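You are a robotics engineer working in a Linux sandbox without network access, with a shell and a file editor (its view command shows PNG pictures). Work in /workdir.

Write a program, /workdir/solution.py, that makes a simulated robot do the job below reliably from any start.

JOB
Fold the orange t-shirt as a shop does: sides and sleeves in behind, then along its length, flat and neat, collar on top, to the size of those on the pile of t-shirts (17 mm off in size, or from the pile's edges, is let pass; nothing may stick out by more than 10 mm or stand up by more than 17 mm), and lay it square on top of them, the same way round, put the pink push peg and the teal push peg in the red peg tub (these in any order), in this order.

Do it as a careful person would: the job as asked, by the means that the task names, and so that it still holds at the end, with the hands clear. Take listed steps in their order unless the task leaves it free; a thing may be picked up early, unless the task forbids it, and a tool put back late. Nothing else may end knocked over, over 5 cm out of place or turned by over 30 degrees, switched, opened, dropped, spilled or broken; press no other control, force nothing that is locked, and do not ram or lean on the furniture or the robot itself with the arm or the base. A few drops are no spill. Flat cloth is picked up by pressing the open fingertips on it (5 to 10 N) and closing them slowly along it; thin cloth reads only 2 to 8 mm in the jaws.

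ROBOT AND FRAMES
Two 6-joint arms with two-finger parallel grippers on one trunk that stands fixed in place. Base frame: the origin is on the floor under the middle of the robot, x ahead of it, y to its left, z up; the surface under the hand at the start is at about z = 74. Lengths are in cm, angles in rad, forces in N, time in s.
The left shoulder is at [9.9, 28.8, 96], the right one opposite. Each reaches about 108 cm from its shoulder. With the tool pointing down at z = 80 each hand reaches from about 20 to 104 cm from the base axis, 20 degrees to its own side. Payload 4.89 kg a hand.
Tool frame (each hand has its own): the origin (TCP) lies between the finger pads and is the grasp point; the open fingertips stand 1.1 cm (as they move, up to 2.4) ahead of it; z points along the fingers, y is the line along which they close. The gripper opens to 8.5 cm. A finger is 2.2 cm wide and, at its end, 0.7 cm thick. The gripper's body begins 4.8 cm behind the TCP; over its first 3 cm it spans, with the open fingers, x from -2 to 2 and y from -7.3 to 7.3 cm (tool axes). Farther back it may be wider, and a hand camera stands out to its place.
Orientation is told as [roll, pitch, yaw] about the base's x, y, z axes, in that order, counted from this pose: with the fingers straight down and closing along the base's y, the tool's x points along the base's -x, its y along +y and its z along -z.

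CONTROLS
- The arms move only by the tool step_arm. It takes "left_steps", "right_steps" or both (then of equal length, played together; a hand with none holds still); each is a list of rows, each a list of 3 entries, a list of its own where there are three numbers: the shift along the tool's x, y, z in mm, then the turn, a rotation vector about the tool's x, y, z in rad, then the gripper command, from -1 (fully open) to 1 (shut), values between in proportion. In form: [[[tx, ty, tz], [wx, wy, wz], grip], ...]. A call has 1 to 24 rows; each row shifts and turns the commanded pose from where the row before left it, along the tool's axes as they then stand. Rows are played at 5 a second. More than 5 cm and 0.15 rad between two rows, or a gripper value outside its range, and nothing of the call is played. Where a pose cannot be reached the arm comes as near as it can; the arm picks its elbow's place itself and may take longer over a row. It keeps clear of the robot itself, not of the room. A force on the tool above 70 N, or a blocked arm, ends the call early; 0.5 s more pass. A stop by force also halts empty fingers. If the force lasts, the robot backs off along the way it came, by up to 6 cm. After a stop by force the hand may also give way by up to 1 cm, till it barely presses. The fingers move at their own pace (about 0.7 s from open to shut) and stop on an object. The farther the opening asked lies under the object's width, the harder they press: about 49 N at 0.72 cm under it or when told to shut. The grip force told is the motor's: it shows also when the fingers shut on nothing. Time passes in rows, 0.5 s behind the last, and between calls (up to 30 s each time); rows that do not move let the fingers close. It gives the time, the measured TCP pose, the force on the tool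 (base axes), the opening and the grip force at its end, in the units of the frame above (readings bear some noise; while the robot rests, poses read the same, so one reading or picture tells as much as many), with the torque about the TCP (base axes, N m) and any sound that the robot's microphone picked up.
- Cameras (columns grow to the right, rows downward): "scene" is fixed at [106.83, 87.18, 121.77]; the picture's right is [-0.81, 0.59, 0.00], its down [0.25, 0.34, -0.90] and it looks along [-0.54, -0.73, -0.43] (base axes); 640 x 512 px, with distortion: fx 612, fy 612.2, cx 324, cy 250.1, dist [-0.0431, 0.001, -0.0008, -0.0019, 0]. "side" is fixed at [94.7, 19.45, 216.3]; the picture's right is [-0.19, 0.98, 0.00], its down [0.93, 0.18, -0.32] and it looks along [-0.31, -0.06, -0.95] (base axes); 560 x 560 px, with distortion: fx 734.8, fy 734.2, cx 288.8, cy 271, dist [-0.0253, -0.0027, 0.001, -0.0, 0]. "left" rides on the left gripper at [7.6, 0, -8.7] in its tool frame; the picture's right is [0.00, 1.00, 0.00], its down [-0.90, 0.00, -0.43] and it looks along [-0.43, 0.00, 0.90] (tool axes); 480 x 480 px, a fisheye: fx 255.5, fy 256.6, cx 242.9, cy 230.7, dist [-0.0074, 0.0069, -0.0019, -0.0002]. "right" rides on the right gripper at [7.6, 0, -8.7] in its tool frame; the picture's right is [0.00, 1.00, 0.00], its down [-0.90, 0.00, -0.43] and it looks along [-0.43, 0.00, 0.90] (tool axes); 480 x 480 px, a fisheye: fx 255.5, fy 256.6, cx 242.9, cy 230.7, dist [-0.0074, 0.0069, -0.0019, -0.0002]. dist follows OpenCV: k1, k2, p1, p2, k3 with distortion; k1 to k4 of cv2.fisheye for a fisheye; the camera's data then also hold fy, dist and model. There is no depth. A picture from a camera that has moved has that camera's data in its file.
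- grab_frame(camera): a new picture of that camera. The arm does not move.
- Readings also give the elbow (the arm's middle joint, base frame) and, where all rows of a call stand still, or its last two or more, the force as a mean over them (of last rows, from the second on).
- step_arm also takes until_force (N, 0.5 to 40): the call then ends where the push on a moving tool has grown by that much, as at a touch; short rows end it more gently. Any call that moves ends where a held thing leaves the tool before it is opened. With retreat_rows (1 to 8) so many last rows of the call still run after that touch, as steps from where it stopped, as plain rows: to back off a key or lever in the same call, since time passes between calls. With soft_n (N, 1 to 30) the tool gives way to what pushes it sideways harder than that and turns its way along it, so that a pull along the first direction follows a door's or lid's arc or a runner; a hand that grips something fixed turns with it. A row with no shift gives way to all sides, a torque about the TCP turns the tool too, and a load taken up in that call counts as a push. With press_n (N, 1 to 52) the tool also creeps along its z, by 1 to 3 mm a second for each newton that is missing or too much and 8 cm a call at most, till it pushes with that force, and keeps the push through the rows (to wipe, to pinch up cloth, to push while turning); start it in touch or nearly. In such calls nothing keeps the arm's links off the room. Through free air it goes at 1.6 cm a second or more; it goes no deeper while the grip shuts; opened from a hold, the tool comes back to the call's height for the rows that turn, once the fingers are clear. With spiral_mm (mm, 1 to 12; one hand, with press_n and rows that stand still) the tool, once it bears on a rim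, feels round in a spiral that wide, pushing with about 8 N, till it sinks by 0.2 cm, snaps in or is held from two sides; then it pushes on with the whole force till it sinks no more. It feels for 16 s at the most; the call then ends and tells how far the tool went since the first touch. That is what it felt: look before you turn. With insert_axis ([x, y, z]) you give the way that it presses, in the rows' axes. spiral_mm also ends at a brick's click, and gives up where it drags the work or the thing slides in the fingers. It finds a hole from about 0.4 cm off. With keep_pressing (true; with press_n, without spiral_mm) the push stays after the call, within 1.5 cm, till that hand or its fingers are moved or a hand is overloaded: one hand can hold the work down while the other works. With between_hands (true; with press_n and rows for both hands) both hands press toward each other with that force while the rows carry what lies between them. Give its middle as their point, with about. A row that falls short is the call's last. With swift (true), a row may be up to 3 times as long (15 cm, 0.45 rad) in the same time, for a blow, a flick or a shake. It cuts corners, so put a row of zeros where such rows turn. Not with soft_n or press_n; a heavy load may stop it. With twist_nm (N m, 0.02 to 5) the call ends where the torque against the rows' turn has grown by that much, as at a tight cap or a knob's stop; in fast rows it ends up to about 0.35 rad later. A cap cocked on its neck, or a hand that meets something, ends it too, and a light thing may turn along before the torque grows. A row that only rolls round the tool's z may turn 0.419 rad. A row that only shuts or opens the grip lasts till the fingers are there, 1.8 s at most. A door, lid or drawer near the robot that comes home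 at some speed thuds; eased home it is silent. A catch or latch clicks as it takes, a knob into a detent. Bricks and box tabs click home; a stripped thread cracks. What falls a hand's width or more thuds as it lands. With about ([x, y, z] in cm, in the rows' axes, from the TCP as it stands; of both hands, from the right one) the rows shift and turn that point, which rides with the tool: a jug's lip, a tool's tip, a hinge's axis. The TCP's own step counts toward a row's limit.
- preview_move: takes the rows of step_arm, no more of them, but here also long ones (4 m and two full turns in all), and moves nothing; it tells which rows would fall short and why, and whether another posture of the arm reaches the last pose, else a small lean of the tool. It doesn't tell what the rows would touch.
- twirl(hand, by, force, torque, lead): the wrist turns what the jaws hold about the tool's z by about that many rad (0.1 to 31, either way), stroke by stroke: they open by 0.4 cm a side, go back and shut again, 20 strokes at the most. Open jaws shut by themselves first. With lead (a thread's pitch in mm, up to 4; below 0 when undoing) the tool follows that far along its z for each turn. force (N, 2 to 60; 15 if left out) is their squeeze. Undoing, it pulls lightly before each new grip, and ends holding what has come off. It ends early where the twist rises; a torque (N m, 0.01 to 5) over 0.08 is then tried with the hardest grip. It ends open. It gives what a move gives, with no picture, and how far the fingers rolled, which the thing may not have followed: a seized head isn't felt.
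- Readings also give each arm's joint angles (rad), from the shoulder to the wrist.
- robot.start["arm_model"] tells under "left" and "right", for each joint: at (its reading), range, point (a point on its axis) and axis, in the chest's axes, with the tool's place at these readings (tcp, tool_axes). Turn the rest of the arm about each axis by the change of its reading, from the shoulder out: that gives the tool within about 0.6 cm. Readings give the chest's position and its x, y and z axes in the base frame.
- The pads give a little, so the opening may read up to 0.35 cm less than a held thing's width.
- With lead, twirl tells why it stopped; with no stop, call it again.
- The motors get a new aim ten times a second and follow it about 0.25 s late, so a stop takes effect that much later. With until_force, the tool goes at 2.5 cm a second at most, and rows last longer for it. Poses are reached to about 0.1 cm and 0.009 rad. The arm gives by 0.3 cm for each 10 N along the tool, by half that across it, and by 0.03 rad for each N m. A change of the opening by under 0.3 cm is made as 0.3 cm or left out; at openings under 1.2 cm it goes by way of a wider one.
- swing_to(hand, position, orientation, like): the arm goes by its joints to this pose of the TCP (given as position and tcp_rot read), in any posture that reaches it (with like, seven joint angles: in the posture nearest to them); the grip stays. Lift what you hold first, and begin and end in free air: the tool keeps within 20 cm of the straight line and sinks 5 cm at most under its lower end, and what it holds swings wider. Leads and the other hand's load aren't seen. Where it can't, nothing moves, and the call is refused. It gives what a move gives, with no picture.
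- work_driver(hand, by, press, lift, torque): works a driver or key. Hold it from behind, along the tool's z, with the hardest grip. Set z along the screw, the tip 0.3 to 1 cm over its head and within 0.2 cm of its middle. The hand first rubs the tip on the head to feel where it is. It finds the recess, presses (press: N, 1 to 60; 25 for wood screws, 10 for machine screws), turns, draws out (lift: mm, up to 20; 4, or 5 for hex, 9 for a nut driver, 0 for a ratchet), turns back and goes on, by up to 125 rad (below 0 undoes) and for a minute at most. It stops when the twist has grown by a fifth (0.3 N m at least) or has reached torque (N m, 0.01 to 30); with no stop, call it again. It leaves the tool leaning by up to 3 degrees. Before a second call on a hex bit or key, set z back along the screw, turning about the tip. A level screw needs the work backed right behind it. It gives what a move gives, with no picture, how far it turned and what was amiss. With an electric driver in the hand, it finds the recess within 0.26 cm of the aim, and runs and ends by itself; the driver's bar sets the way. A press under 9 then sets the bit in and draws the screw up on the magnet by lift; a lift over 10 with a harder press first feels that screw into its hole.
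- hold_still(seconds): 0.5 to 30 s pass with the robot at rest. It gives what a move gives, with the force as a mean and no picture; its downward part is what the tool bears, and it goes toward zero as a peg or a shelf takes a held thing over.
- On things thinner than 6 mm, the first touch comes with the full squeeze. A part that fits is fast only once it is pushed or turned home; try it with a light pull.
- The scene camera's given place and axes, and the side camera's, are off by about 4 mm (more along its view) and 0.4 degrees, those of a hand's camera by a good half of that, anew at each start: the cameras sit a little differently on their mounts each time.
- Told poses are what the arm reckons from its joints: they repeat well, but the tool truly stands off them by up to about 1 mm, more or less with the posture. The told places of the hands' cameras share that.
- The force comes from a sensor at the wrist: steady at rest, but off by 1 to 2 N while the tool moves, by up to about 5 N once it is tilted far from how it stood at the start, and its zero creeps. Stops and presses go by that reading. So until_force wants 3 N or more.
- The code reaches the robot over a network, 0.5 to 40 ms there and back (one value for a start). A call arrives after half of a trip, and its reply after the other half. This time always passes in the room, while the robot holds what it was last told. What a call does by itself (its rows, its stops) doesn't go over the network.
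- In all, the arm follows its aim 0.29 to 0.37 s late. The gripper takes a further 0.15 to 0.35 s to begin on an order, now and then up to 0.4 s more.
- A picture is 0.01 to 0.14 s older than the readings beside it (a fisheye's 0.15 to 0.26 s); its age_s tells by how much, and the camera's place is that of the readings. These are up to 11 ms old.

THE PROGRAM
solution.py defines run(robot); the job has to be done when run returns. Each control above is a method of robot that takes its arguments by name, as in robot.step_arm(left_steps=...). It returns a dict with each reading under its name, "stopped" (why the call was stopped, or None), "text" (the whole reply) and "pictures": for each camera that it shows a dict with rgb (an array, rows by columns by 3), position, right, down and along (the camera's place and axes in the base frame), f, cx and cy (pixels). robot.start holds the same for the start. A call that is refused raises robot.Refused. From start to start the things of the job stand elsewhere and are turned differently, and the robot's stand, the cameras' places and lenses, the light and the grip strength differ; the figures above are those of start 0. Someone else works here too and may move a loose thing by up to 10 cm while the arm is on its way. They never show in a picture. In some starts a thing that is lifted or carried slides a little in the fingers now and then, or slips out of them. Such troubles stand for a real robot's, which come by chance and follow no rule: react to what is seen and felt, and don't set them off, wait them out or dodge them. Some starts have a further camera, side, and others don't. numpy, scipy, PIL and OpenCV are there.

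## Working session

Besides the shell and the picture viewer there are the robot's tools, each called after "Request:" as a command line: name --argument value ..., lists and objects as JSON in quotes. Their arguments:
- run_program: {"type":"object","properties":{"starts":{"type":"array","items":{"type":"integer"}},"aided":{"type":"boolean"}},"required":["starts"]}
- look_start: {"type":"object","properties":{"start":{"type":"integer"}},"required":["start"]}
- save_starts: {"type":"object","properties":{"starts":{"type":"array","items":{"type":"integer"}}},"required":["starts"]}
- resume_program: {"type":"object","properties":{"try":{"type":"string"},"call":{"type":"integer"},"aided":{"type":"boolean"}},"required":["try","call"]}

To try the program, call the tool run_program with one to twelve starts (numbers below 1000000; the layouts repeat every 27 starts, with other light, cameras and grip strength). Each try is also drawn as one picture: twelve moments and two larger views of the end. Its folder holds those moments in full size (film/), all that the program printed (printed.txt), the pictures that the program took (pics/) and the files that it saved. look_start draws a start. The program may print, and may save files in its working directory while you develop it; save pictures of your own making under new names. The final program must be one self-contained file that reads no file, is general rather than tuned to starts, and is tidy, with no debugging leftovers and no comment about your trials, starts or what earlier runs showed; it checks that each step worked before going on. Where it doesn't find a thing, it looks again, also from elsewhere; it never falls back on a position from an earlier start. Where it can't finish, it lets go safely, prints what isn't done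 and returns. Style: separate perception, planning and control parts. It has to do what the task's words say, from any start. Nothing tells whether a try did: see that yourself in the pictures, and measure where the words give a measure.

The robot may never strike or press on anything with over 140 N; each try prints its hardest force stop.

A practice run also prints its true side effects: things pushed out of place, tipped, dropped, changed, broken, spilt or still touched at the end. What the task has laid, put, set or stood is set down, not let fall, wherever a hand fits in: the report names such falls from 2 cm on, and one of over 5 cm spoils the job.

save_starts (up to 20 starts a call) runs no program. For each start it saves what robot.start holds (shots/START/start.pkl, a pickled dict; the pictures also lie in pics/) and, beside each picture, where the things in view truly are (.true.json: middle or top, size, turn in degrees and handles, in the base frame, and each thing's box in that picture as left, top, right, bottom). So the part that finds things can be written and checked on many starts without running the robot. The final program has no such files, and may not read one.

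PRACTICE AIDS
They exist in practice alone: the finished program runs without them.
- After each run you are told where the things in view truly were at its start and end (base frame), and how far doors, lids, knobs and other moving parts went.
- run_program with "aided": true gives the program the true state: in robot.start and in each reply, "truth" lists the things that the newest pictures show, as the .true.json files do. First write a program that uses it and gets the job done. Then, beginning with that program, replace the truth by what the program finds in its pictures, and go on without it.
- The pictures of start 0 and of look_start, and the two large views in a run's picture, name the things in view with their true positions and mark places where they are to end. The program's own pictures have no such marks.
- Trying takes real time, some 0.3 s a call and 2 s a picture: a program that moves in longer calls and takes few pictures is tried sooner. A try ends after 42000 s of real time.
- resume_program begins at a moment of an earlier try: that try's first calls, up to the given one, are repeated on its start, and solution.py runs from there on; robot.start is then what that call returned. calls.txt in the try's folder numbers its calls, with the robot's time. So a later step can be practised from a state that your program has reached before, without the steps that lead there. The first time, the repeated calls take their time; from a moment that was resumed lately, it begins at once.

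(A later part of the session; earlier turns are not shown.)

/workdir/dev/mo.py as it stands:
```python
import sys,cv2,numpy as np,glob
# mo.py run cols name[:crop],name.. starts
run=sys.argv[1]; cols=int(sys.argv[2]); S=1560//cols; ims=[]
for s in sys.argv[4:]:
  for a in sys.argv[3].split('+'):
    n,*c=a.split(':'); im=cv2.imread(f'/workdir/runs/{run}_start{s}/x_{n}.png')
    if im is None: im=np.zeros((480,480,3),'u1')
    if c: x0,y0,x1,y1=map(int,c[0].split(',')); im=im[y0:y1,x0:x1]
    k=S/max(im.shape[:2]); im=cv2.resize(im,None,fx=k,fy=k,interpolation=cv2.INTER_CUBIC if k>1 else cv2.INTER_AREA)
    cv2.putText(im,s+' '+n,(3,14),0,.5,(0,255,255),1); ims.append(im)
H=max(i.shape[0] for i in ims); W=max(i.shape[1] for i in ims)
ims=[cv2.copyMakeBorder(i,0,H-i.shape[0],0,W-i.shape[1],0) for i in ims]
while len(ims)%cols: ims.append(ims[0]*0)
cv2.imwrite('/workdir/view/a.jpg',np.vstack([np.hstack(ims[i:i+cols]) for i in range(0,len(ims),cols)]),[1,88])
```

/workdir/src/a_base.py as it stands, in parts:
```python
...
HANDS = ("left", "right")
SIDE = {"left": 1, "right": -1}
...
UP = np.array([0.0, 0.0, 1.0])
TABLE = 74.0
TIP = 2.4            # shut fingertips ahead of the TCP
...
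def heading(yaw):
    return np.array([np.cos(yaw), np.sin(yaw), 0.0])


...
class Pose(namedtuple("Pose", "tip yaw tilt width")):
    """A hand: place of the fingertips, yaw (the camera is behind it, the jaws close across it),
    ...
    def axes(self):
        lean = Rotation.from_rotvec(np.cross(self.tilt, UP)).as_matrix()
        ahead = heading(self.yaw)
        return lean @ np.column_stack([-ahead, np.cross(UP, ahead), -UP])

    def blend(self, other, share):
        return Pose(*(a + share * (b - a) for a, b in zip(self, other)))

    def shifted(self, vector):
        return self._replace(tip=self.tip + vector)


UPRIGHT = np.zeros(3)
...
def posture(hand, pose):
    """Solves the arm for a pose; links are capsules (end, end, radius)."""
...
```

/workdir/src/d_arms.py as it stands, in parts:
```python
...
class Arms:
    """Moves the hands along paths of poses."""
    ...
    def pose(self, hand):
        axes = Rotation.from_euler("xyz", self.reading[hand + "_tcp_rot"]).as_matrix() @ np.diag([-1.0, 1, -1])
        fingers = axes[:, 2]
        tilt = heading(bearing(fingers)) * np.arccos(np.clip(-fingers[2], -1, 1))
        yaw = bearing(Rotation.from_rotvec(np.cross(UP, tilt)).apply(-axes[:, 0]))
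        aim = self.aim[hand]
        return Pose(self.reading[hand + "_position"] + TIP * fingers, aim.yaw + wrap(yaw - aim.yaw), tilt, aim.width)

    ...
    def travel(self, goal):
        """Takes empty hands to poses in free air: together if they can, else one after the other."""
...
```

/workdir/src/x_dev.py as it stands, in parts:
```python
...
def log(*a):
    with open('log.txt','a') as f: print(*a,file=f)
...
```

View /workdir/start0/pics/000_scene.png

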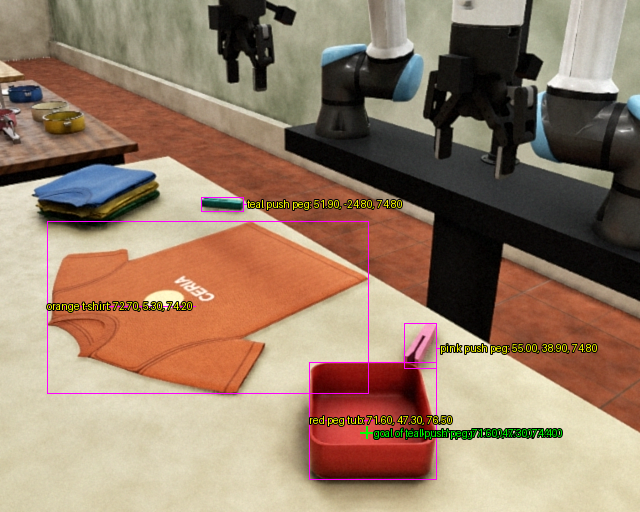

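```bash
cd /workdir; python3 dev/mo.py 013 4 A2_scene+A3_scene+A4_scene+B2_scene+B4_scene+C2_scene+C3_scene+C4_scene+T2_scene+T3_scene+T4_scene+T4_right 0; cat dev/map.py dev/kin.py
```

```text
import sys; sys.path.insert(0,'/workdir/dev')
from lib0 import *; from layouts import *; from reach1 import pile_of,EDGE
def rect(c,yaw,a,b):
    u=np.array([np.cos(yaw),np.sin(yaw)]); v=np.array([-u[1],u[0]]); return np.array([np.array(c[:2])+i*a/2*u+j*b/2*v for i,j in((1,1),(1,-1),(-1,-1),(-1,1))])
HALF=[(0,16.65),(26,16.6),(24.8,20.4),(34.7,25.3),(42.6,9.5),(45,5.5),(43.3,0)]
OUT=np.array(HALF+[(a,-b) for a,b in HALF[-2::-1]])
def scene(i):
    L=layout(i); o,u,v=shirt_frame(L['orange t-shirt']); c,y,_=pile_of(i%27)
    if i%27==14: c=np.array([79.7,-42])
    d={'shirt':o[:2]+OUT[:,:1]*u[:2]+OUT[:,1:]*v[:2],'pile':rect(c,np.radians(y),22.9,18.9)}
    for k,n in(('tub','red peg tub'),('pink','pink push peg'),('teal','teal push peg')):
        if n in L: t=L[n]; d[k]=rect(t['centre'],np.radians(t['yaw']),*t['size'][:2])
    return d,(o,u,v),EDGE[i%27],(c,np.radians(y))
COL={'shirt':(0,120,255),'pile':(255,80,0),'tub':(0,0,200),'pink':(200,100,255),'teal':(150,150,0),'plan':(0,0,0),'plan2':(0,160,0)}
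def draw(i,extra={},K=1.9):
    d,F,e,_=scene(i); d.update(extra); im=np.full((int(85*K),int(140*K),3),235,'u1'); f=lambda P:np.int32([((65-p[1])*K,(115-p[0])*K) for p in P])
    cv2.polylines(im,[f([(e,70),(e,-80)]),f([(30,0),(120,0)])],False,(90,90,90))
    for k,P in d.items():
        if k.startswith('plan'): cv2.polylines(im,[f(P)],True,COL[k])
        else: cv2.fillPoly(im,[f(P)],COL[k])
    cv2.putText(im,str(i),(3,14),0,.5,(0,0,0),1); im[-1]=0; im[:,-1]=0; return im
def sheet(ims):
    ims=ims+[ims[0]*0]*(-len(ims)%6); cv2.imwrite('/workdir/view/a.jpg',np.vstack([np.hstack(ims[i:i+6]) for i in range(0,len(ims),6)]))
if __name__=='__main__':
    sheet([draw(i) for i in range(27)]); print({n for i in range(27) for n in layout(i)})
def arm(h,p,R):
    """returns (stretch, q6, capsules)"""
    s=SIDE[h]; B=np.array([6,42*s,96.]); z=R[:,2]; W=p-24.2*z; D=W-B; d=np.hypot(*D[:2])
    a=np.arctan2(D[1],D[0])+s*np.arcsin(min(13.4/d,1)); e=np.array([np.cos(a),np.sin(a),0]); n=np.array([-e[1],e[0],0])
    a5=np.cross(z,n); a5/=np.linalg.norm(a5); W2=W-10*a5; W1=W2+s*12.7*n
    x,y=(W1-B)@e,W1[2]-96; L=np.hypot(x,y); c=np.clip((L*L+42.5**2-39.2**2)/(2*L*42.5),-1,1); t=np.arctan2(y,x)+np.arccos(c)
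    E=B+42.5*(np.cos(t)*e+np.sin(t)*UP); S=-s*13.8*n
    q6=s*np.arctan2(R[:,0]@np.cross(z,a5),-R[:,0]@a5)
    caps=[(B+S,E+S,5.6),(E+S,E+s*2*n,6),(E,W1,4.3),(W1+s*3*n,W2,4.2),(W2-4*a5,W,4.2),(W-4*z,p-8*z,4.2),(p-8*z,p+z,2.5),(p-7*z-5*R[:,1],p-7*z+5*R[:,1],2.2),(p-10*z-6*R[:,0],p-9*z+8.5*R[:,0],2.2)]
    return L,q6,caps
def gap(A,B):
    t=np.linspace(0,1,9)[:,None]
    P=[(np.vstack([a+t*(b-a) for a,b,r in C]),np.repeat([r for _,_,r in C],9)) for C in (A,B)]
    return (np.linalg.norm(P[0][0][:,None]-P[1][0][None],axis=2)-P[0][1][:,None]-P[1][1][None]).min()
```

View /workdir/view/a.jpg

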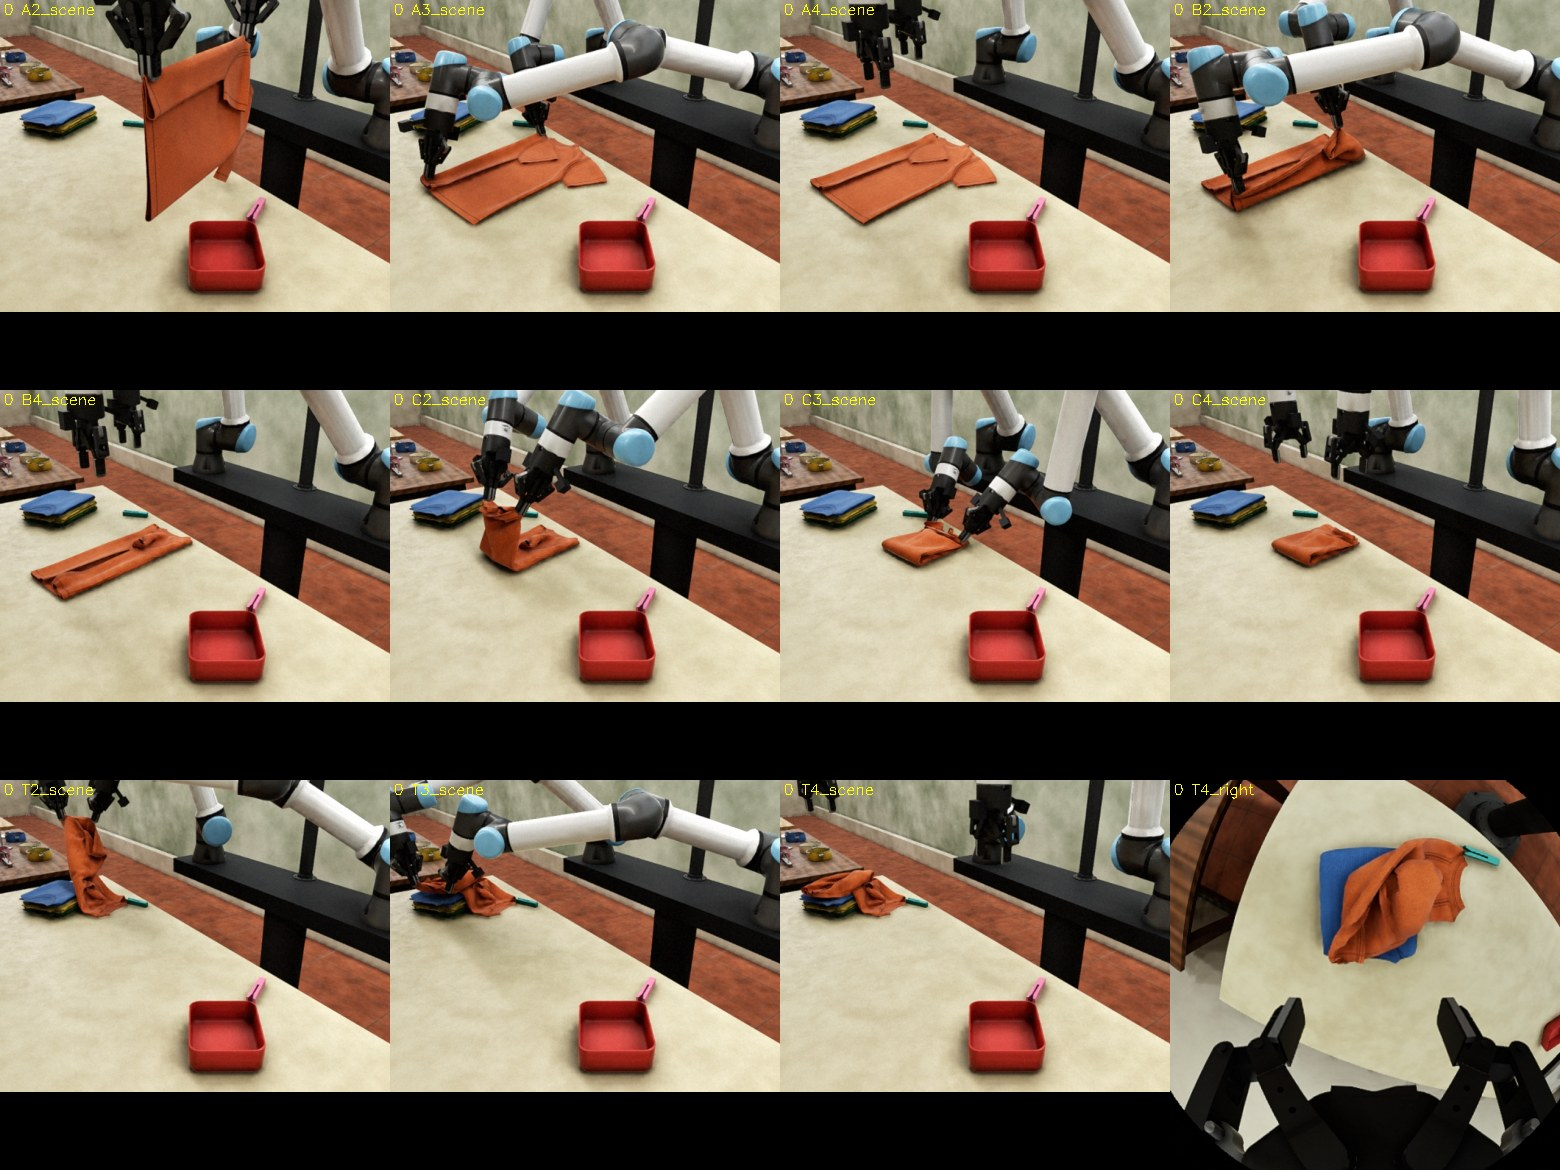

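```bash
cd /workdir; ls runs/012_start5 runs/008_start0 runs/007_start0| grep png | tr '\n' ' '; cat dev/e8.py | head -80
```

```text
film.png x_A1_left.png x_A1_right.png x_A1_scene.png x_A1_side.png x_A2_scene.png x_A2_side.png x_A3_side.png x_A4_left.png x_A4_right.png x_A4_scene.png x_A4_side.png x_B1_left.png x_B1_right.png x_B1_scene.png x_B1_side.png x_B2_scene.png x_B2_side.png x_B3_side.png x_B4_left.png x_B4_right.png x_B4_scene.png x_B4_side.png x_C0_left.png x_C0_right.png x_C0_scene.png x_C0_side.png x_C1_left.png x_C1_right.png x_C1_scene.png x_C1_side.png x_C2_scene.png x_C2_side.png x_C4_left.png x_C4_right.png x_C4_scene.png x_C4_side.png x_C5_left.png x_C5_right.png x_C5_scene.png x_C5_side.png x_C6_left.png x_C6_right.png x_C6_scene.png x_C6_side.png x_P1_left.png x_P1_right.png x_P1_scene.png x_P1_side.png x_P2_scene.png x_P2_side.png x_P3_right.png x_P3_scene.png x_P3_side.png x_P4_left.png x_P4_right.png x_P4_scene.png x_P4_side.png film.png x_A1_left.png x_A1_right.png x_A1_scene.png x_A1_side.png x_A2_scene.png x_A2_side.png x_A3_side.png x_A4_left.png x_A4_right.png x_A4_scene.png x_A4_side.png x_B1_left.png x_B1_right.png x_B1_scene.png x_B1_side.png x_B2_scene.png x_B2_side.png x_B3_side.png x_B4_left.png x_B4_right.png x_B4_scene.png x_B4_side.png x_C0_left.png x_C0_right.png x_C0_scene.png x_C0_side.png x_C1_left.png x_C1_right.png x_C1_scene.png x_C1_side.png x_C2_right.png x_C2_scene.png x_C2_side.png x_P1_right.png x_P1_scene.png x_P1_side.png x_P2_right.png x_P2_scene.png x_P2_side.png x_look_right.png film.png x_A4_left.png x_A4_right.png x_A4_scene.png x_A4_side.png x_B4_left.png x_B4_right.png x_B4_scene.png x_B4_side.png x_D1_right.png x_D1_scene.png x_D2_right.png x_D2_scene.png x_D4_left.png x_D4_right.png x_D4_scene.png x_D4_side.png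 x_E1_right.png x_E1_scene.png x_E2_right.png x_E2_scene.png x_E4_left.png x_E4_right.png x_E4_scene.png x_E4_side.png x_P1_left.png x_P1_right.png x_P1_scene.png x_P3_left.png x_P3_right.png x_P3_scene.png x_P3_side.png x_P4_right.png x_P4_scene.png x_P4_side.png x_P5_right.png x_T0_right.png x_T0_scene.png x_T1_left.png x_T1_right.png x_T1_scene.png x_T1_side.png VAR=[(5,{},{},{},{}),
(32,dict(bulge=0.5),dict(roll=0),dict(r=0),dict(r=0,brush=0)),
(59,dict(bulge=3.5,drag=3),dict(peak=.7),dict(peak=.7),dict(w0=4.5,back=2)),
(86,dict(roll=.3),dict(w0=3.2,inset=0),dict(short=.7),dict(r=.5,brush=0)),
(113,dict(a=9.3),dict(c=9.4,skew=0,us=33),dict(r=-.8),dict(shift=1.2,back=.8,w0=4)),
(140,dict(roll=.9),dict(roll=.8,over=.8),dict(g=7.3,short=2),dict(g=7.5,back=2.2,w0=4,r0=.2)),
(167,{},dict(inset=.8),dict(inset=.8),dict(force=10,r=-.15,brush=2)),
(194,dict(w0=2.6),dict(us=30.5),dict(g=6),dict(g=6,w0=2.8,back=1,drag=4))]
KEY=[50.0,51.12,53.2,55.79,55.69,47.98]+[58.18, 55.18]
def run(robot):
    b=Bot(robot); _,k1,k2,k3,k4=VAR[KEY.index(robot.start['left_position'][0])]; log(k1,k2,k3,k4); s=1
    F=shirt_frame(thing(robot.start['truth'],'orange t-shirt')); G=frame((88,6),0)
    t=flip(b,F,G,s,**k1); G=G if FAKE else open_side_frame(t,s)
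    t=flap(b,G,s,**k2); G,n=(G,43.3) if FAKE else strip_frame(t,G)
    t=halve(b,G,n,**k3)
    if not FAKE:
        k=np.array(sorted(t['corners'],key=lambda q:-(np.array(q)@G[1]))); f=(k[0]+k[1])/2; d=f-np.array(t['neck']); G=frame(f,np.arctan2(d[1],d[0])); n=np.linalg.norm(d[:2])
    else: G=frame(G[0]-21.3*G[1],0); n=22
    y=np.radians(30); pu=np.array([np.cos(y),np.sin(y),0]); PF=(np.array([65.6,-40.3,80.2])-11.45*pu,pu,np.cross(UP,pu))
    transfer(b,G,PF,n,0,**k4); final(b,PF)
```

View /workdir/runs/012_start5/film.png

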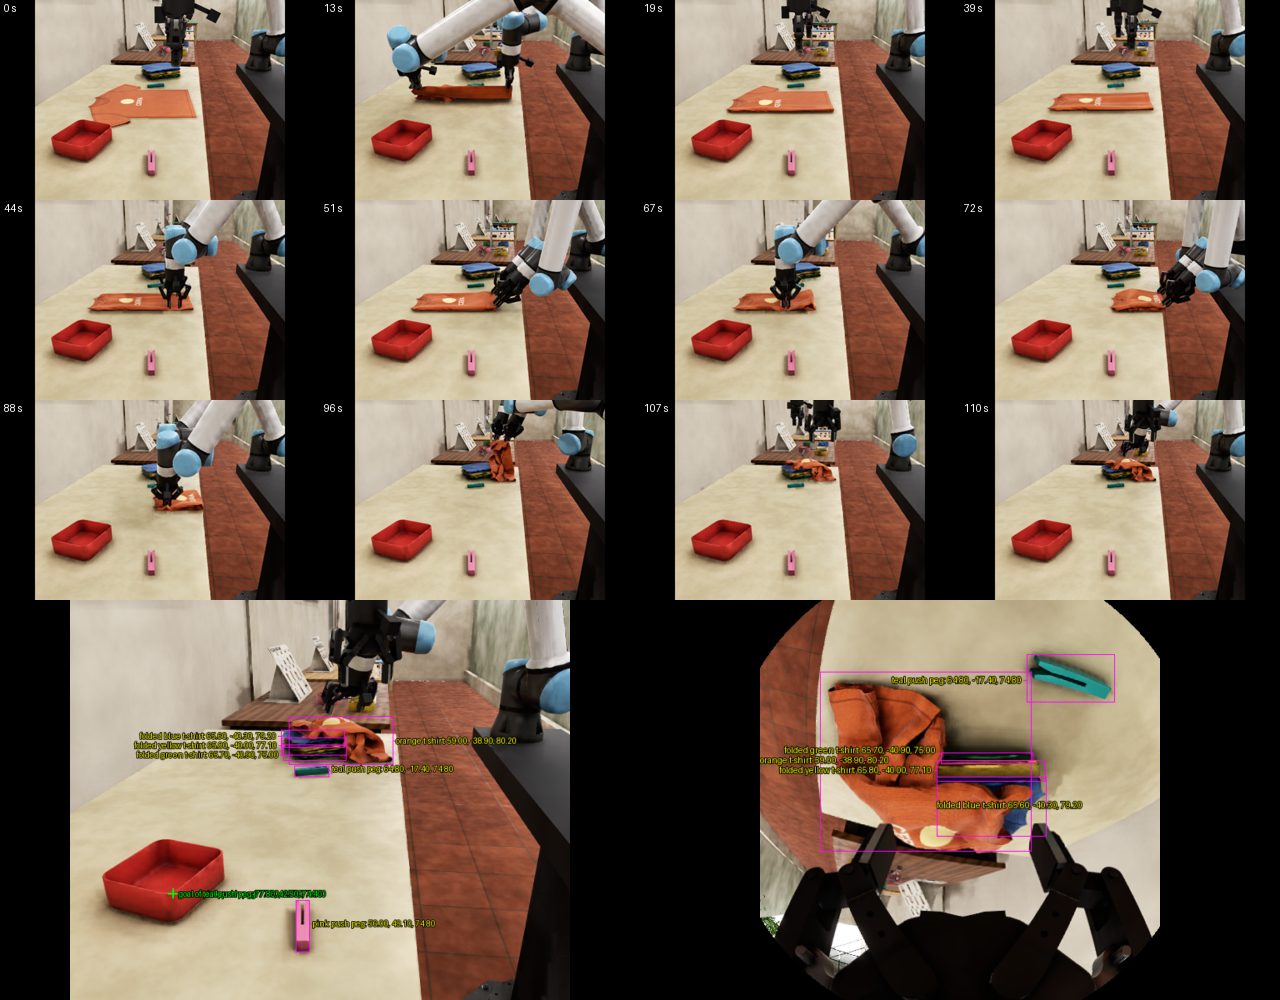

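```bash
cd /workdir; python3 dev/mo.py 008 6 B4_side+C1_side+C2_scene+P1_scene+P2_scene+P2_right 0 5 13 20 25; cp view/a.jpg view/b.jpg; python3 dev/mo.py 012 6 B4_side:100,100,460,460+C2_scene+C4_side:100,100,460,460+C5_left+C6_side:100,100,460,460+C6_left 5 32 59 86 113; sed -n 1,200p runs/012_start5/solution.py | grep -v '^$' | tail -75
```

```text
        rv=Rot.from_matrix(Q0.T@Q1).as_rotvec(); A=pair(c0,Q0,r0,w,g,lean,hands); B=pair(c1,Q1,r1,w,g,lean,hands)
        n=max(1,*[int(np.ceil(max(np.linalg.norm(A[h][0]-B[h][0])/step,Rot.from_matrix(A[h][1].T@B[h][1]).magnitude()/.125))) for h in hands])
        for t in np.arange(1,n+1)/n:
            for h,x in pair(c0+t*(c1-c0),Q0@Rot.from_rotvec(rv*t).as_matrix(),r0+t*(r1-r0),w,g,lean,hands).items(): paths[h].append(x)
    b.play(paths,tag)
def lay_keys(PF,phi,r0,r1,drag,sag=.1,reach=19.7,depth=1.6):
    o,u,v=PF; d=-np.cos(phi)*u-np.sin(phi)*v; ax=-np.cross(UP,d); Q=np.column_stack([u,v,UP])
    hinge=o+(depth+reach)*u+9*v+.3*UP; keys=[]
    for th in np.radians([90,77,64,51,38,25,12,0]):
        M=turn(ax,th); a=o+depth*u+.3*UP-hinge; al=(a@ax)*ax; f=th/(np.pi/2)
        keys.append((hinge+al+(1-sag*np.sin(2*th))*(M@(a-al))+1.3*(1-f)*UP-d*drag*f,M@Q,th+r1+(r0-r1)*f))
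    return keys
def length_fold(b,F,PF,phi=0,one=False,um=20.5,w0=4,g=7.1,lean=None,r0=.7,r1=.7,drag=2.5,sag=.1,spread=.1):
    o,u,v=F; Q=np.column_stack([u,v,UP]); hands=list(SIDE); lean=lean or {'left':.4,'right':.1}
    f=lambda z:{h:(lambda x:(x[0]+UP*1.1*np.sin(lean[h]),x[1],x[2]))(x) for h,x in pair(o+um*u+z*UP,Q,0,w0,g,lean,hands).items()}
    b.go(seqs(f,[(14,),(1.1,)]),step=4.8,tag='above'); pinch(b,hands,w0); show(b,'C0',F,'left','right','scene','side')
    H=turn(v,np.pi/2)@Q; g+=spread
    K=[(o+um*u+.6*UP,H,np.pi/2),(o+(um+1)*u+8*UP,H,np.pi/2+.1),(o+(um+2)*u+24*UP,H,np.pi/2+.35)]
    move_pair(b,K,g,lean,hands,2.8,'lift'); show(b,'C1',F,'left','right','scene','side')
    L=lay_keys(PF,phi,r0,r1,drag,sag); c,Qs,r=L[0]
    mid=(np.array([*(K[-1][0][:2]),c[2]+2.5]),turn(u,-phi)@H,r-.1)
    move_pair(b,[K[-1],mid],g,lean,hands,3,'up')
    if one:
        p,R=b.pose('left'); z=R[:,2]
        b.go({'left':[(p,R,2.5),(p-.05*z,R,2.5),(p-.1*z,R,2.5),(p-5*z,R,2.5),(p-8*z+14*v,R,2.5)]},tag='free'); hands=['right']
    show(b,'C2',F,*hands,'scene','side')
    move_pair(b,[mid,(c+2.5*UP,Qs,r),L[0]],g,lean,hands,3.2,'carry'); show(b,'P1',PF,*hands,'scene','side')
    move_pair(b,L[:5],g,lean,hands,2.4,'lay'); show(b,'P2',PF,*hands,'scene','side')
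    move_pair(b,L[4:],g,lean,hands,1.8,'lay'); show(b,'P3',PF,*hands,'scene','side')
    go={}
    for h in hands:
        p,R=b.pose(h); z=R[:,2]; go[h]=[(p,R,2.6),(p-.05*z,R,2.6),(p-.1*z,R,2.6),(p-3.5*z-1*PF[1],R,2.6),(p-9*z+2*UP,R,2.6)]
    b.go(go,step=2.5,tag='open')
    b.go({'left':(np.array([50,5,102.]),down(-1.),8.5)},step=4.8,tag='park')
    b.go({'right':(PF[0]+9*PF[1]+27*UP,down(np.arctan2(PF[1][1],PF[1][0]))@turn([0,1,0],.1),8.5)},step=4.8,tag='park'); show(b,'P4',PF,'right','scene','side')
L0={'left':0,'right':0}; BOTH=['left','right']
def sweep(b,F,keys,g=7,lean=L0,hands=BOTH,step=2.5,tag=''):
    o,u,v=F; Q=np.column_stack([u,v,UP])
    f=lambda a,z,r,w=0:{h:(x[0]+UP*1.1*np.sin(lean[h]),x[1],x[2]) for h,x in pair(o+a*u+z*UP,Q,r,w,g,lean,hands).items()}
    b.go(seqs(f,keys),step=step,tag=tag)
def take(b,F,a,w0,shift=0,z=1.1,**k):
    sweep(b,F,[(a,12,0,w0),(a,z,0,w0)],step=4.8,tag='above',**k); hands=k.get('hands',BOTH)
    pinch(b,hands,w0,{h:F[1]*shift for h in hands})
def free(b,F,a,z,r,**k):
    sweep(b,F,[(a,z,r,2.4),(a-.05,z+.05,r,2.4),(a-.1,z+.1,r,2.4),(a-.1-3.2*np.sin(r),z+3,r,2.4),(a-.1-6*np.sin(r),z+8,r*.8,2.4)],step=3,tag='open',**k)
def view(b,F,a,tag):
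    sweep(b,F,[(a,24,0,8.5)],g=10,step=4.8,tag='park'); return show(b,tag,F,'left','right','scene','side')
def neck(t,F): return (np.array(t['neck'])-F[0])@F[1]
def prefold(b,F,u1):
    take(b,F,u1,3.2,1.4); c=u1+1.4; f=u1-1.6
    sweep(b,F,[(c+1,.5*f,.2),(c+.65*f,1.1*f,.5),(c+f+2,f+1.9,.7)],step=3,tag='lift'); show(b,'D1',F,'right','scene')
    sweep(b,F,[(c+f+1,f+.3,.7),(c+f-2.5,f-1.9,.7),(c+.5,2.2,.7),(c-1.5,1.5,.7)],step=1.6,tag='lay'); show(b,'D2',F,'right','scene')
    free(b,F,c-1.5,1.5,.7); return view(b,F,14,'D4')
def rollfold(b,F,p,ex=0,drag=1):
    take(b,F,p,3.2); L=p-1.6
    K=[(np.cos(t)*L*(1-.06*np.sin(2*t)**2)-drag*(t/np.pi)**2,np.sin(t)*(L*(1-.06*np.sin(2*t)**2)+ex*np.sin(t)**2)+1.5*t/np.pi,min(.7,t*.4)) for t in np.radians([25,50,72,92,112,135,157,180])]
    sweep(b,F,K[:4],step=2.6,tag='lift'); show(b,'E1',F,'right','scene')
    sweep(b,F,K[4:],step=2.2,tag='lay'); show(b,'E2',F,'right','scene')
    free(b,F,*K[-1]); return view(b,F,3,'E4')
def zlay(b,F,n,um,u1):
    p=n-4; take(b,F,p,3.2); L=p-1.6; d=um-u1+.3
    K=[(np.cos(t)*L*.96,np.sin(t)*L*.96,.3*t/1.57) for t in np.radians([15,30,45,60,75,90])]
    sweep(b,F,K,step=3.5,tag='lift'); show(b,'E1',F,'right','scene')
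    M=L-d; sweep(b,F,[(-d-.5,M+1.5,.3)],step=2.5,tag='down'); show(b,'E2',F,'right','scene')
    K=[(-d+np.cos(t)*M*(1-.05*np.sin(2*t))+.8*np.cos(t),np.sin(t)*M*(1-.05*np.sin(2*t))+1.5,.3) for t in np.radians([72,54,36,18,0])]
    sweep(b,F,K,step=2.4,tag='lay'); show(b,'E3',F,'right','scene'); free(b,F,*K[-1]); return view(b,F,3,'E4')
def plainfold(b,F,um,ex=1.2,r=.8):
    take(b,F,um,3.2); L=um-1.6; A=25
    sweep(b,F,[(um+1,8,.3),(A,L+ex,r)],step=3,tag='lift'); show(b,'E1',F,'right','scene')
    K=[(A-np.sin(t)*L*(1-.06*np.sin(2*t))-2*t/1.57,np.cos(t)*L*(1-.06*np.sin(2*t))+1.5*t/1.57,r) for t in np.radians([10,26,42,58,74,90])]
    sweep(b,F,K,step=2.4,tag='lay'); show(b,'E2',F,'right','scene'); free(b,F,*K[-1]); return view(b,F,14,'E4')
def transfer(b,F,PF,n,back=6,w0=4,r=.6,press=0,one=False,drag=2.5):
    k=dict(g=0,hands=['right']) if one else dict(g=6.8,lean={'left':.35,'right':0}); hands=k.get('hands',BOTH)
    if one: b.go({'left':(np.array([50,35,102.]),None,8.5)},step=4.8)
    p=n-back; take(b,F,p,w0,z=1.8,**k); L=p-w0/2+.2; show(b,'T0',F,'right','scene')[ WARN:0@0.021] global loadsave.cpp:275 findDecoder imread_('/workdir/runs/012_start5/x_C2_scene.png'): can't open/read file: check file path/integrity
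[ WARN:0@0.023] global loadsave.cpp:275 findDecoder imread_('/workdir/runs/012_start5/x_C4_side.png'): can't open/read file: check file path/integrity
[ WARN:0@0.024] global loadsave.cpp:275 findDecoder imread_('/workdir/runs/012_start5/x_C5_left.png'): can't open/read file: check file path/integrity
[ WARN:0@0.026] global loadsave.cpp:275 findDecoder imread_('/workdir/runs/012_start5/x_C6_side.png'): can't open/read file: check file path/integrity
[ WARN:0@0.027] global loadsave.cpp:275 findDecoder imread_('/workdir/runs/012_start5/x_C6_left.png'): can't open/read file: check file path/integrity
[ WARN:0@0.039] global loadsave.cpp:275 findDecoder imread_('/workdir/runs/012_start32/x_C2_scene.png'): can't open/read file: check file path/integrity
[ WARN:0@0.040] global loadsave.cpp:275 findDecoder imread_('/workdir/runs/012_start32/x_C4_side.png'): can't open/read file: check file path/integrity
[ WARN:0@0.041] global loadsave.cpp:275 findDecoder imread_('/workdir/runs/012_start32/x_C5_left.png'): can't open/read file: check file path/integrity
[ WARN:0@0.043] global loadsave.cpp:275 findDecoder imread_('/workdir/runs/012_start32/x_C6_side.png'): can't open/read file: check file path/integrity
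[ WARN:0@0.044] global loadsave.cpp:275 findDecoder imread_('/workdir/runs/012_start32/x_C6_left.png'): can't open/read file: check file path/integrity
[ WARN:0@0.057] global loadsave.cpp:275 findDecoder imread_('/workdir/runs/012_start59/x_C2_scene.png'): can't open/read file: check file path/integrity
[ WARN:0@0.058] global loadsave.cpp:275 findDecoder imread_('/workdir/runs/012_start59/x_C4_side.png'): can't open/read file: check file path/integrity
[ WARN:0@0.060] global loadsave.cpp:275 findDecoder imread_('/workdir/runs/012_start59/x_C5_left.png'): can't open/read file: check file path/integrity
[ WARN:0@0.062] global loadsave.cpp:275 findDecoder imread_('/workdir/runs/012_start59/x_C6_side.png'): can't open/read file: check file path/integrity
[ WARN:0@0.064] global loadsave.cpp:275 findDecoder imread_('/workdir/runs/012_start59/x_C6_left.png'): can't open/read file: check file path/integrity
[ WARN:0@0.075] global loadsave.cpp:275 findDecoder imread_('/workdir/runs/012_start86/x_C2_scene.png'): can't open/read file: check file path/integrity
[ WARN:0@0.077] global loadsave.cpp:275 findDecoder imread_('/workdir/runs/012_start86/x_C4_side.png'): can't open/read file: check file path/integrity
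[ WARN:0@0.078] global loadsave.cpp:275 findDecoder imread_('/workdir/runs/012_start86/x_C5_left.png'): can't open/read file: check file path/integrity
[ WARN:0@0.079] global loadsave.cpp:275 findDecoder imread_('/workdir/runs/012_start86/x_C6_side.png'): can't open/read file: check file path/integrity
[ WARN:0@0.080] global loadsave.cpp:275 findDecoder imread_('/workdir/runs/012_start86/x_C6_left.png'): can't open/read file: check file path/integrity
[ WARN:0@0.092] global loadsave.cpp:275 findDecoder imread_('/workdir/runs/012_start113/x_C2_scene.png'): can't open/read file: check file path/integrity
[ WARN:0@0.093] global loadsave.cpp:275 findDecoder imread_('/workdir/runs/012_start113/x_C4_side.png'): can't open/read file: check file path/integrity
[ WARN:0@0.094] global loadsave.cpp:275 findDecoder imread_('/workdir/runs/012_start113/x_C5_left.png'): can't open/read file: check file path/integrity
[ WARN:0@0.096] global loadsave.cpp:275 findDecoder imread_('/workdir/runs/012_start113/x_C6_side.png'): can't open/read file: check file path/integrity
[ WARN:0@0.097] global loadsave.cpp:275 findDecoder imread_('/workdir/runs/012_start113/x_C6_left.png'): can't open/read file: check file path/integrity
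```

View /workdir/view/b.jpg

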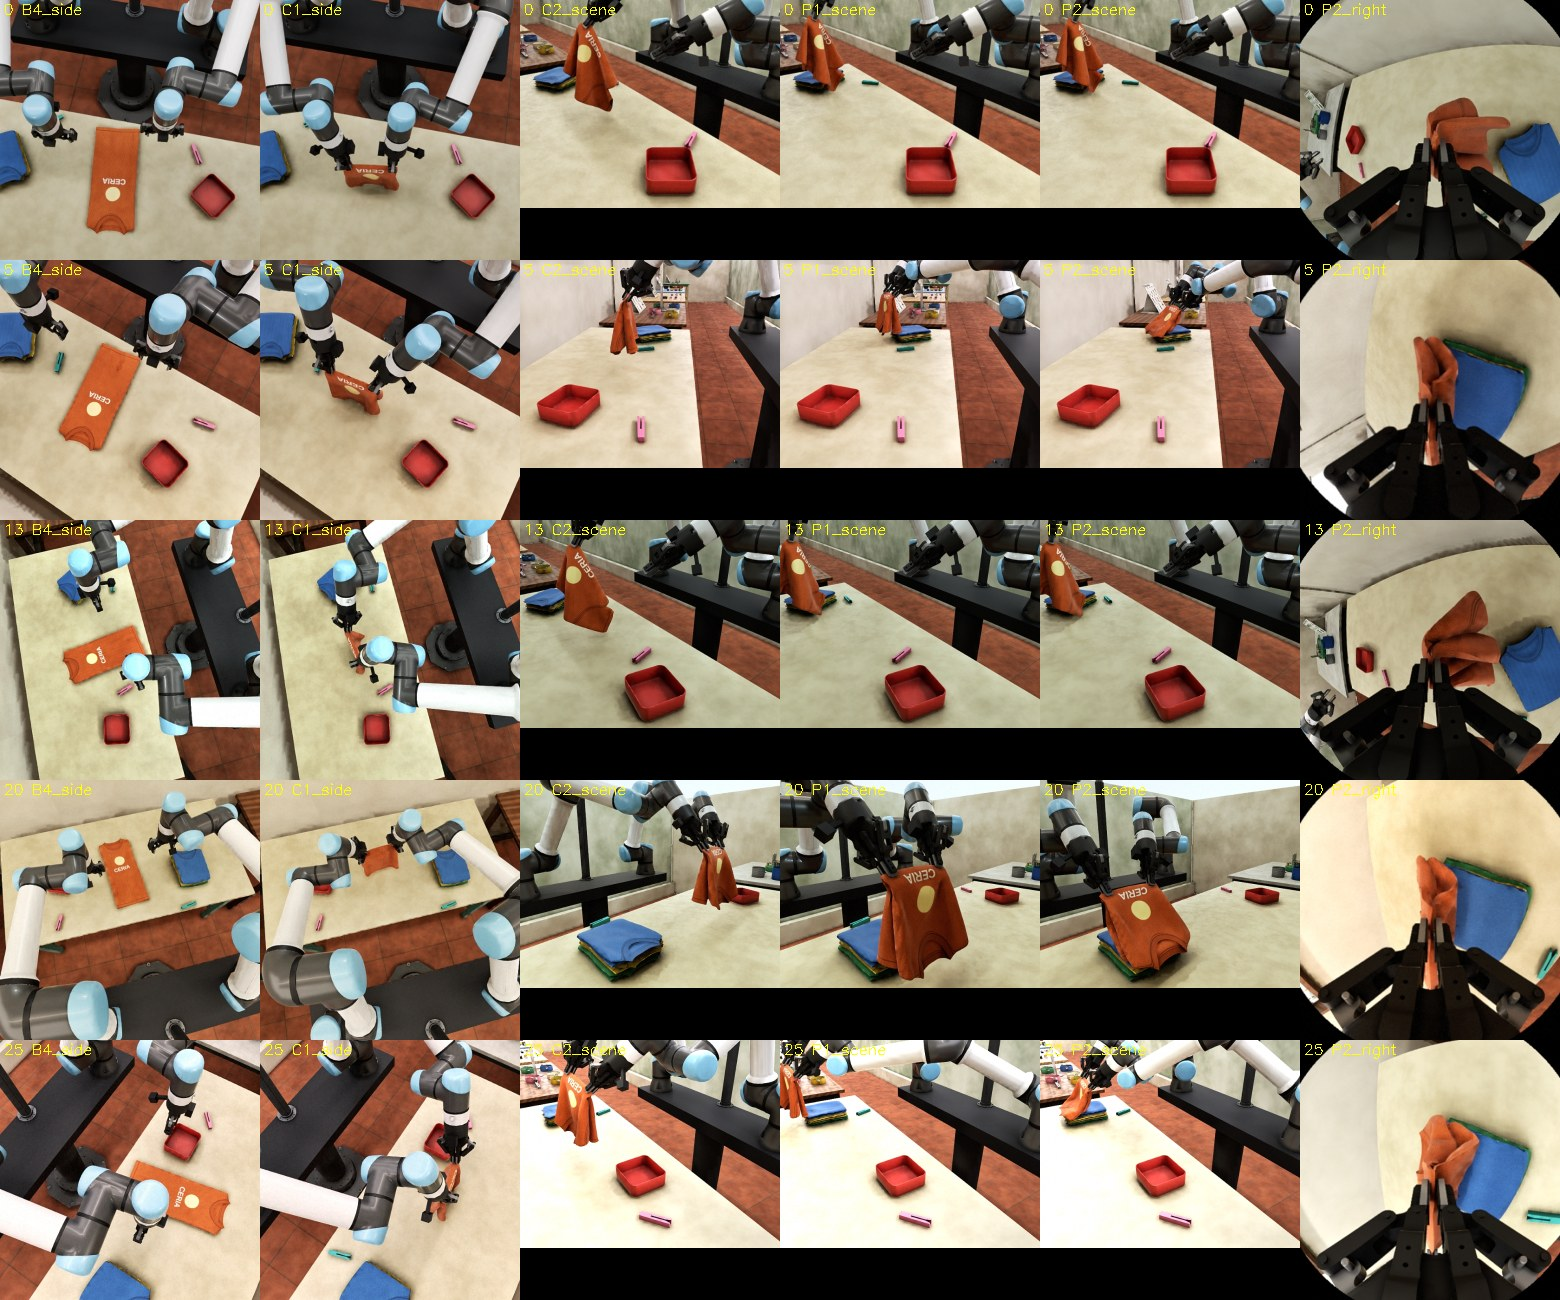

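View /workdir/view/a.jpg

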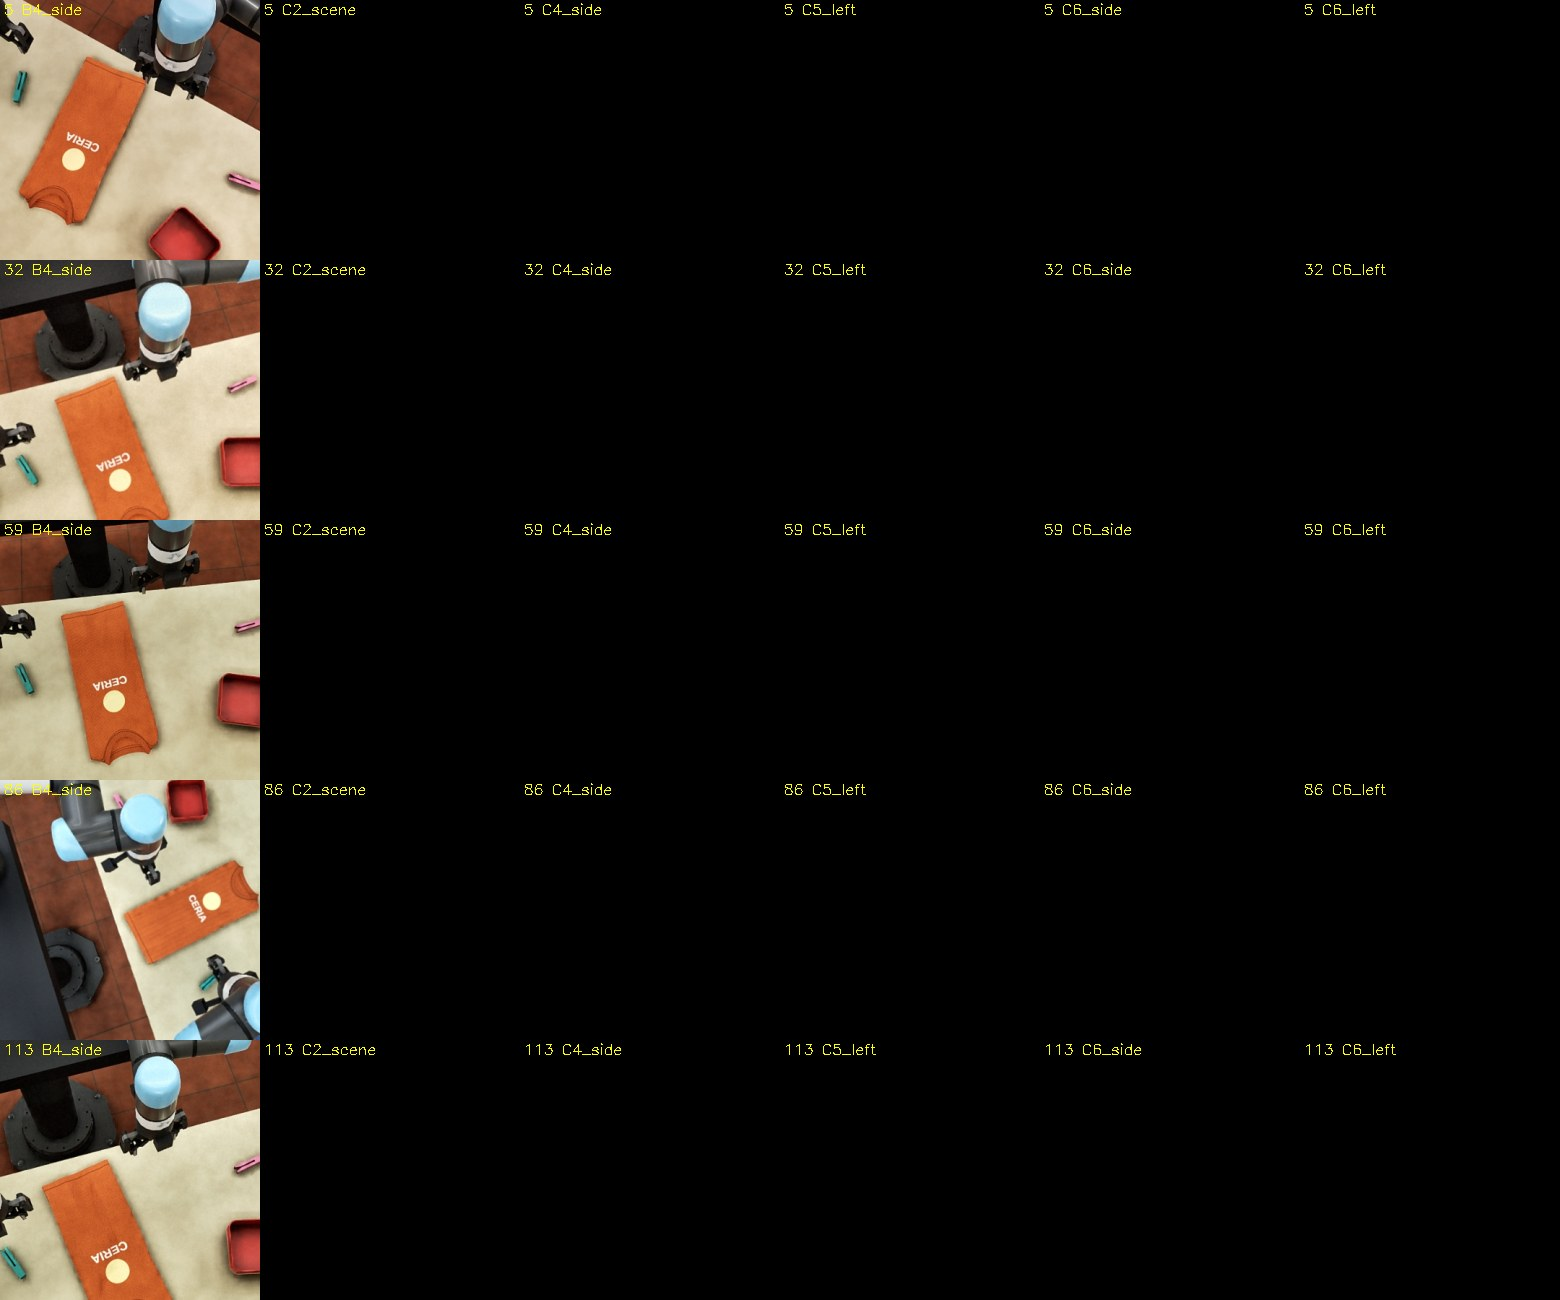

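```bash
cd /workdir; cat > src/x_e10.py <<'E'
def rows_to(b,hand,poses):
    out=[]; now=b.pose(hand)
    for p in poses:
        for i in range(1,5):
            a,c=now.blend(p,(i-1)/4),now.blend(p,i/4)
            old,new=a.axes(),c.axes(); sh=c.tip-a.tip-TIP*(new-old)[:,2]
            out.append([(10*old.T@sh).tolist(),Rotation.from_matrix(old.T@new).as_rotvec().tolist(),-0.2])
        now=p
    return out
def edge_pose(hand,x,y,z,pitch,splay):
    s=SIDE[hand]; d=heading(-s*splay)
    return Pose(np.array([x,y,TABLE+z]),-s*splay-s*np.pi/2,pitch*d,5.)
def run(robot):
    b=Arms(robot)
    b.travel({h:Pose(np.array([60,25*SIDE[h],95.]),-SIDE[h]*np.pi/2,UPRIGHT,5.) for h in HANDS})
    for hand in HANDS:
      for e in (40.8,45.8,50.8):
        for y in ((0,8,18) if hand=='left' else (-8,)):
          for splay in (0,.3,.7):
            for pitch in (45,55,65,75):
                p=edge_pose(hand,e-.5,y,-1.5,np.radians(pitch),splay)
                try: r=robot.preview_move(**{hand+'_steps':rows_to(b,hand,[p.shifted(10*UP),p])}); t=r['text'] if isinstance(r,dict) else str(r)
                except robot.Refused as x: t='REF '+str(x)
                a=posture(hand,p)
                log(hand,e,y,splay,pitch,'knuckle',np.round(a.links[3][1],1),'tw %.2f'%a.twist,'|',t[:330].replace('\n',' '))
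E
cat src/a_base.py src/c_plan.py src/d_arms.py src/x_dev.py src/x_e10.py > solution.py
```

```text
(no output)
```

Request:
run_program --starts '[5]' --aided true

```text
start 5: the program ran to its end; ended at 7 s after 145 calls; force stops 0; side effects: none; picture: runs/014_start5/film.png
truly, at the start (base frame, cm): orange t-shirt middle [68.6, 5.1, 74.2], its own corners (two of the hem, then the upper outer ends) [[43.6, 18.8, 74.2], [47.7, -14.3, 74.2], [83.1, -18.6, 74.3], [76.9, 31.5, 74.3]], the middle of its top edge [88.7, 7.5, 74.2], 100% lying open; pink push peg middle [56.0, 49.1, 74.8], turned -80.0 degrees; red peg tub top [77.8, 42.5, 74.4], turned -104.0 degrees; teal push peg middle [64.8, -17.4, 74.8], turned -157.0 degrees; red peg tub middle [77.8, 42.5, 76.5], turned -104.0 degrees; folded blue t-shirt middle [65.6, -40.3, 79.2], turned -60.0 degrees; folded yellow t-shirt middle [65.8, -40.0, 77.1], turned -59.0 degrees
truly, at the end (base frame, cm): orange t-shirt middle [68.6, 5.1, 74.2], its own corners (two of the hem, then the upper outer ends) [[43.6, 18.8, 74.2], [47.7, -14.3, 74.2], [83.1, -18.6, 74.3], [76.9, 31.5, 74.3]], the middle of its top edge [88.7, 7.5, 74.2], 100% lying open; pink push peg middle [56.0, 49.1, 74.8], turned -80.0 degrees; red peg tub top [77.8, 42.5, 74.4], turned -104.0 degrees; teal push peg middle [64.8, -17.4, 74.8], turned -157.0 degrees; folded blue t-shirt middle [65.6, -40.3, 79.2], turned -60.0 degrees; folded yellow t-shirt middle [65.8, -40.0, 77.1], turned -59.0 degrees; folded green t-shirt middle [65.7, -40.9, 75.0], turned -62.0 degrees; red peg tub middle [77.8, 42.5, 76.5], turned -104.0 degrees
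```

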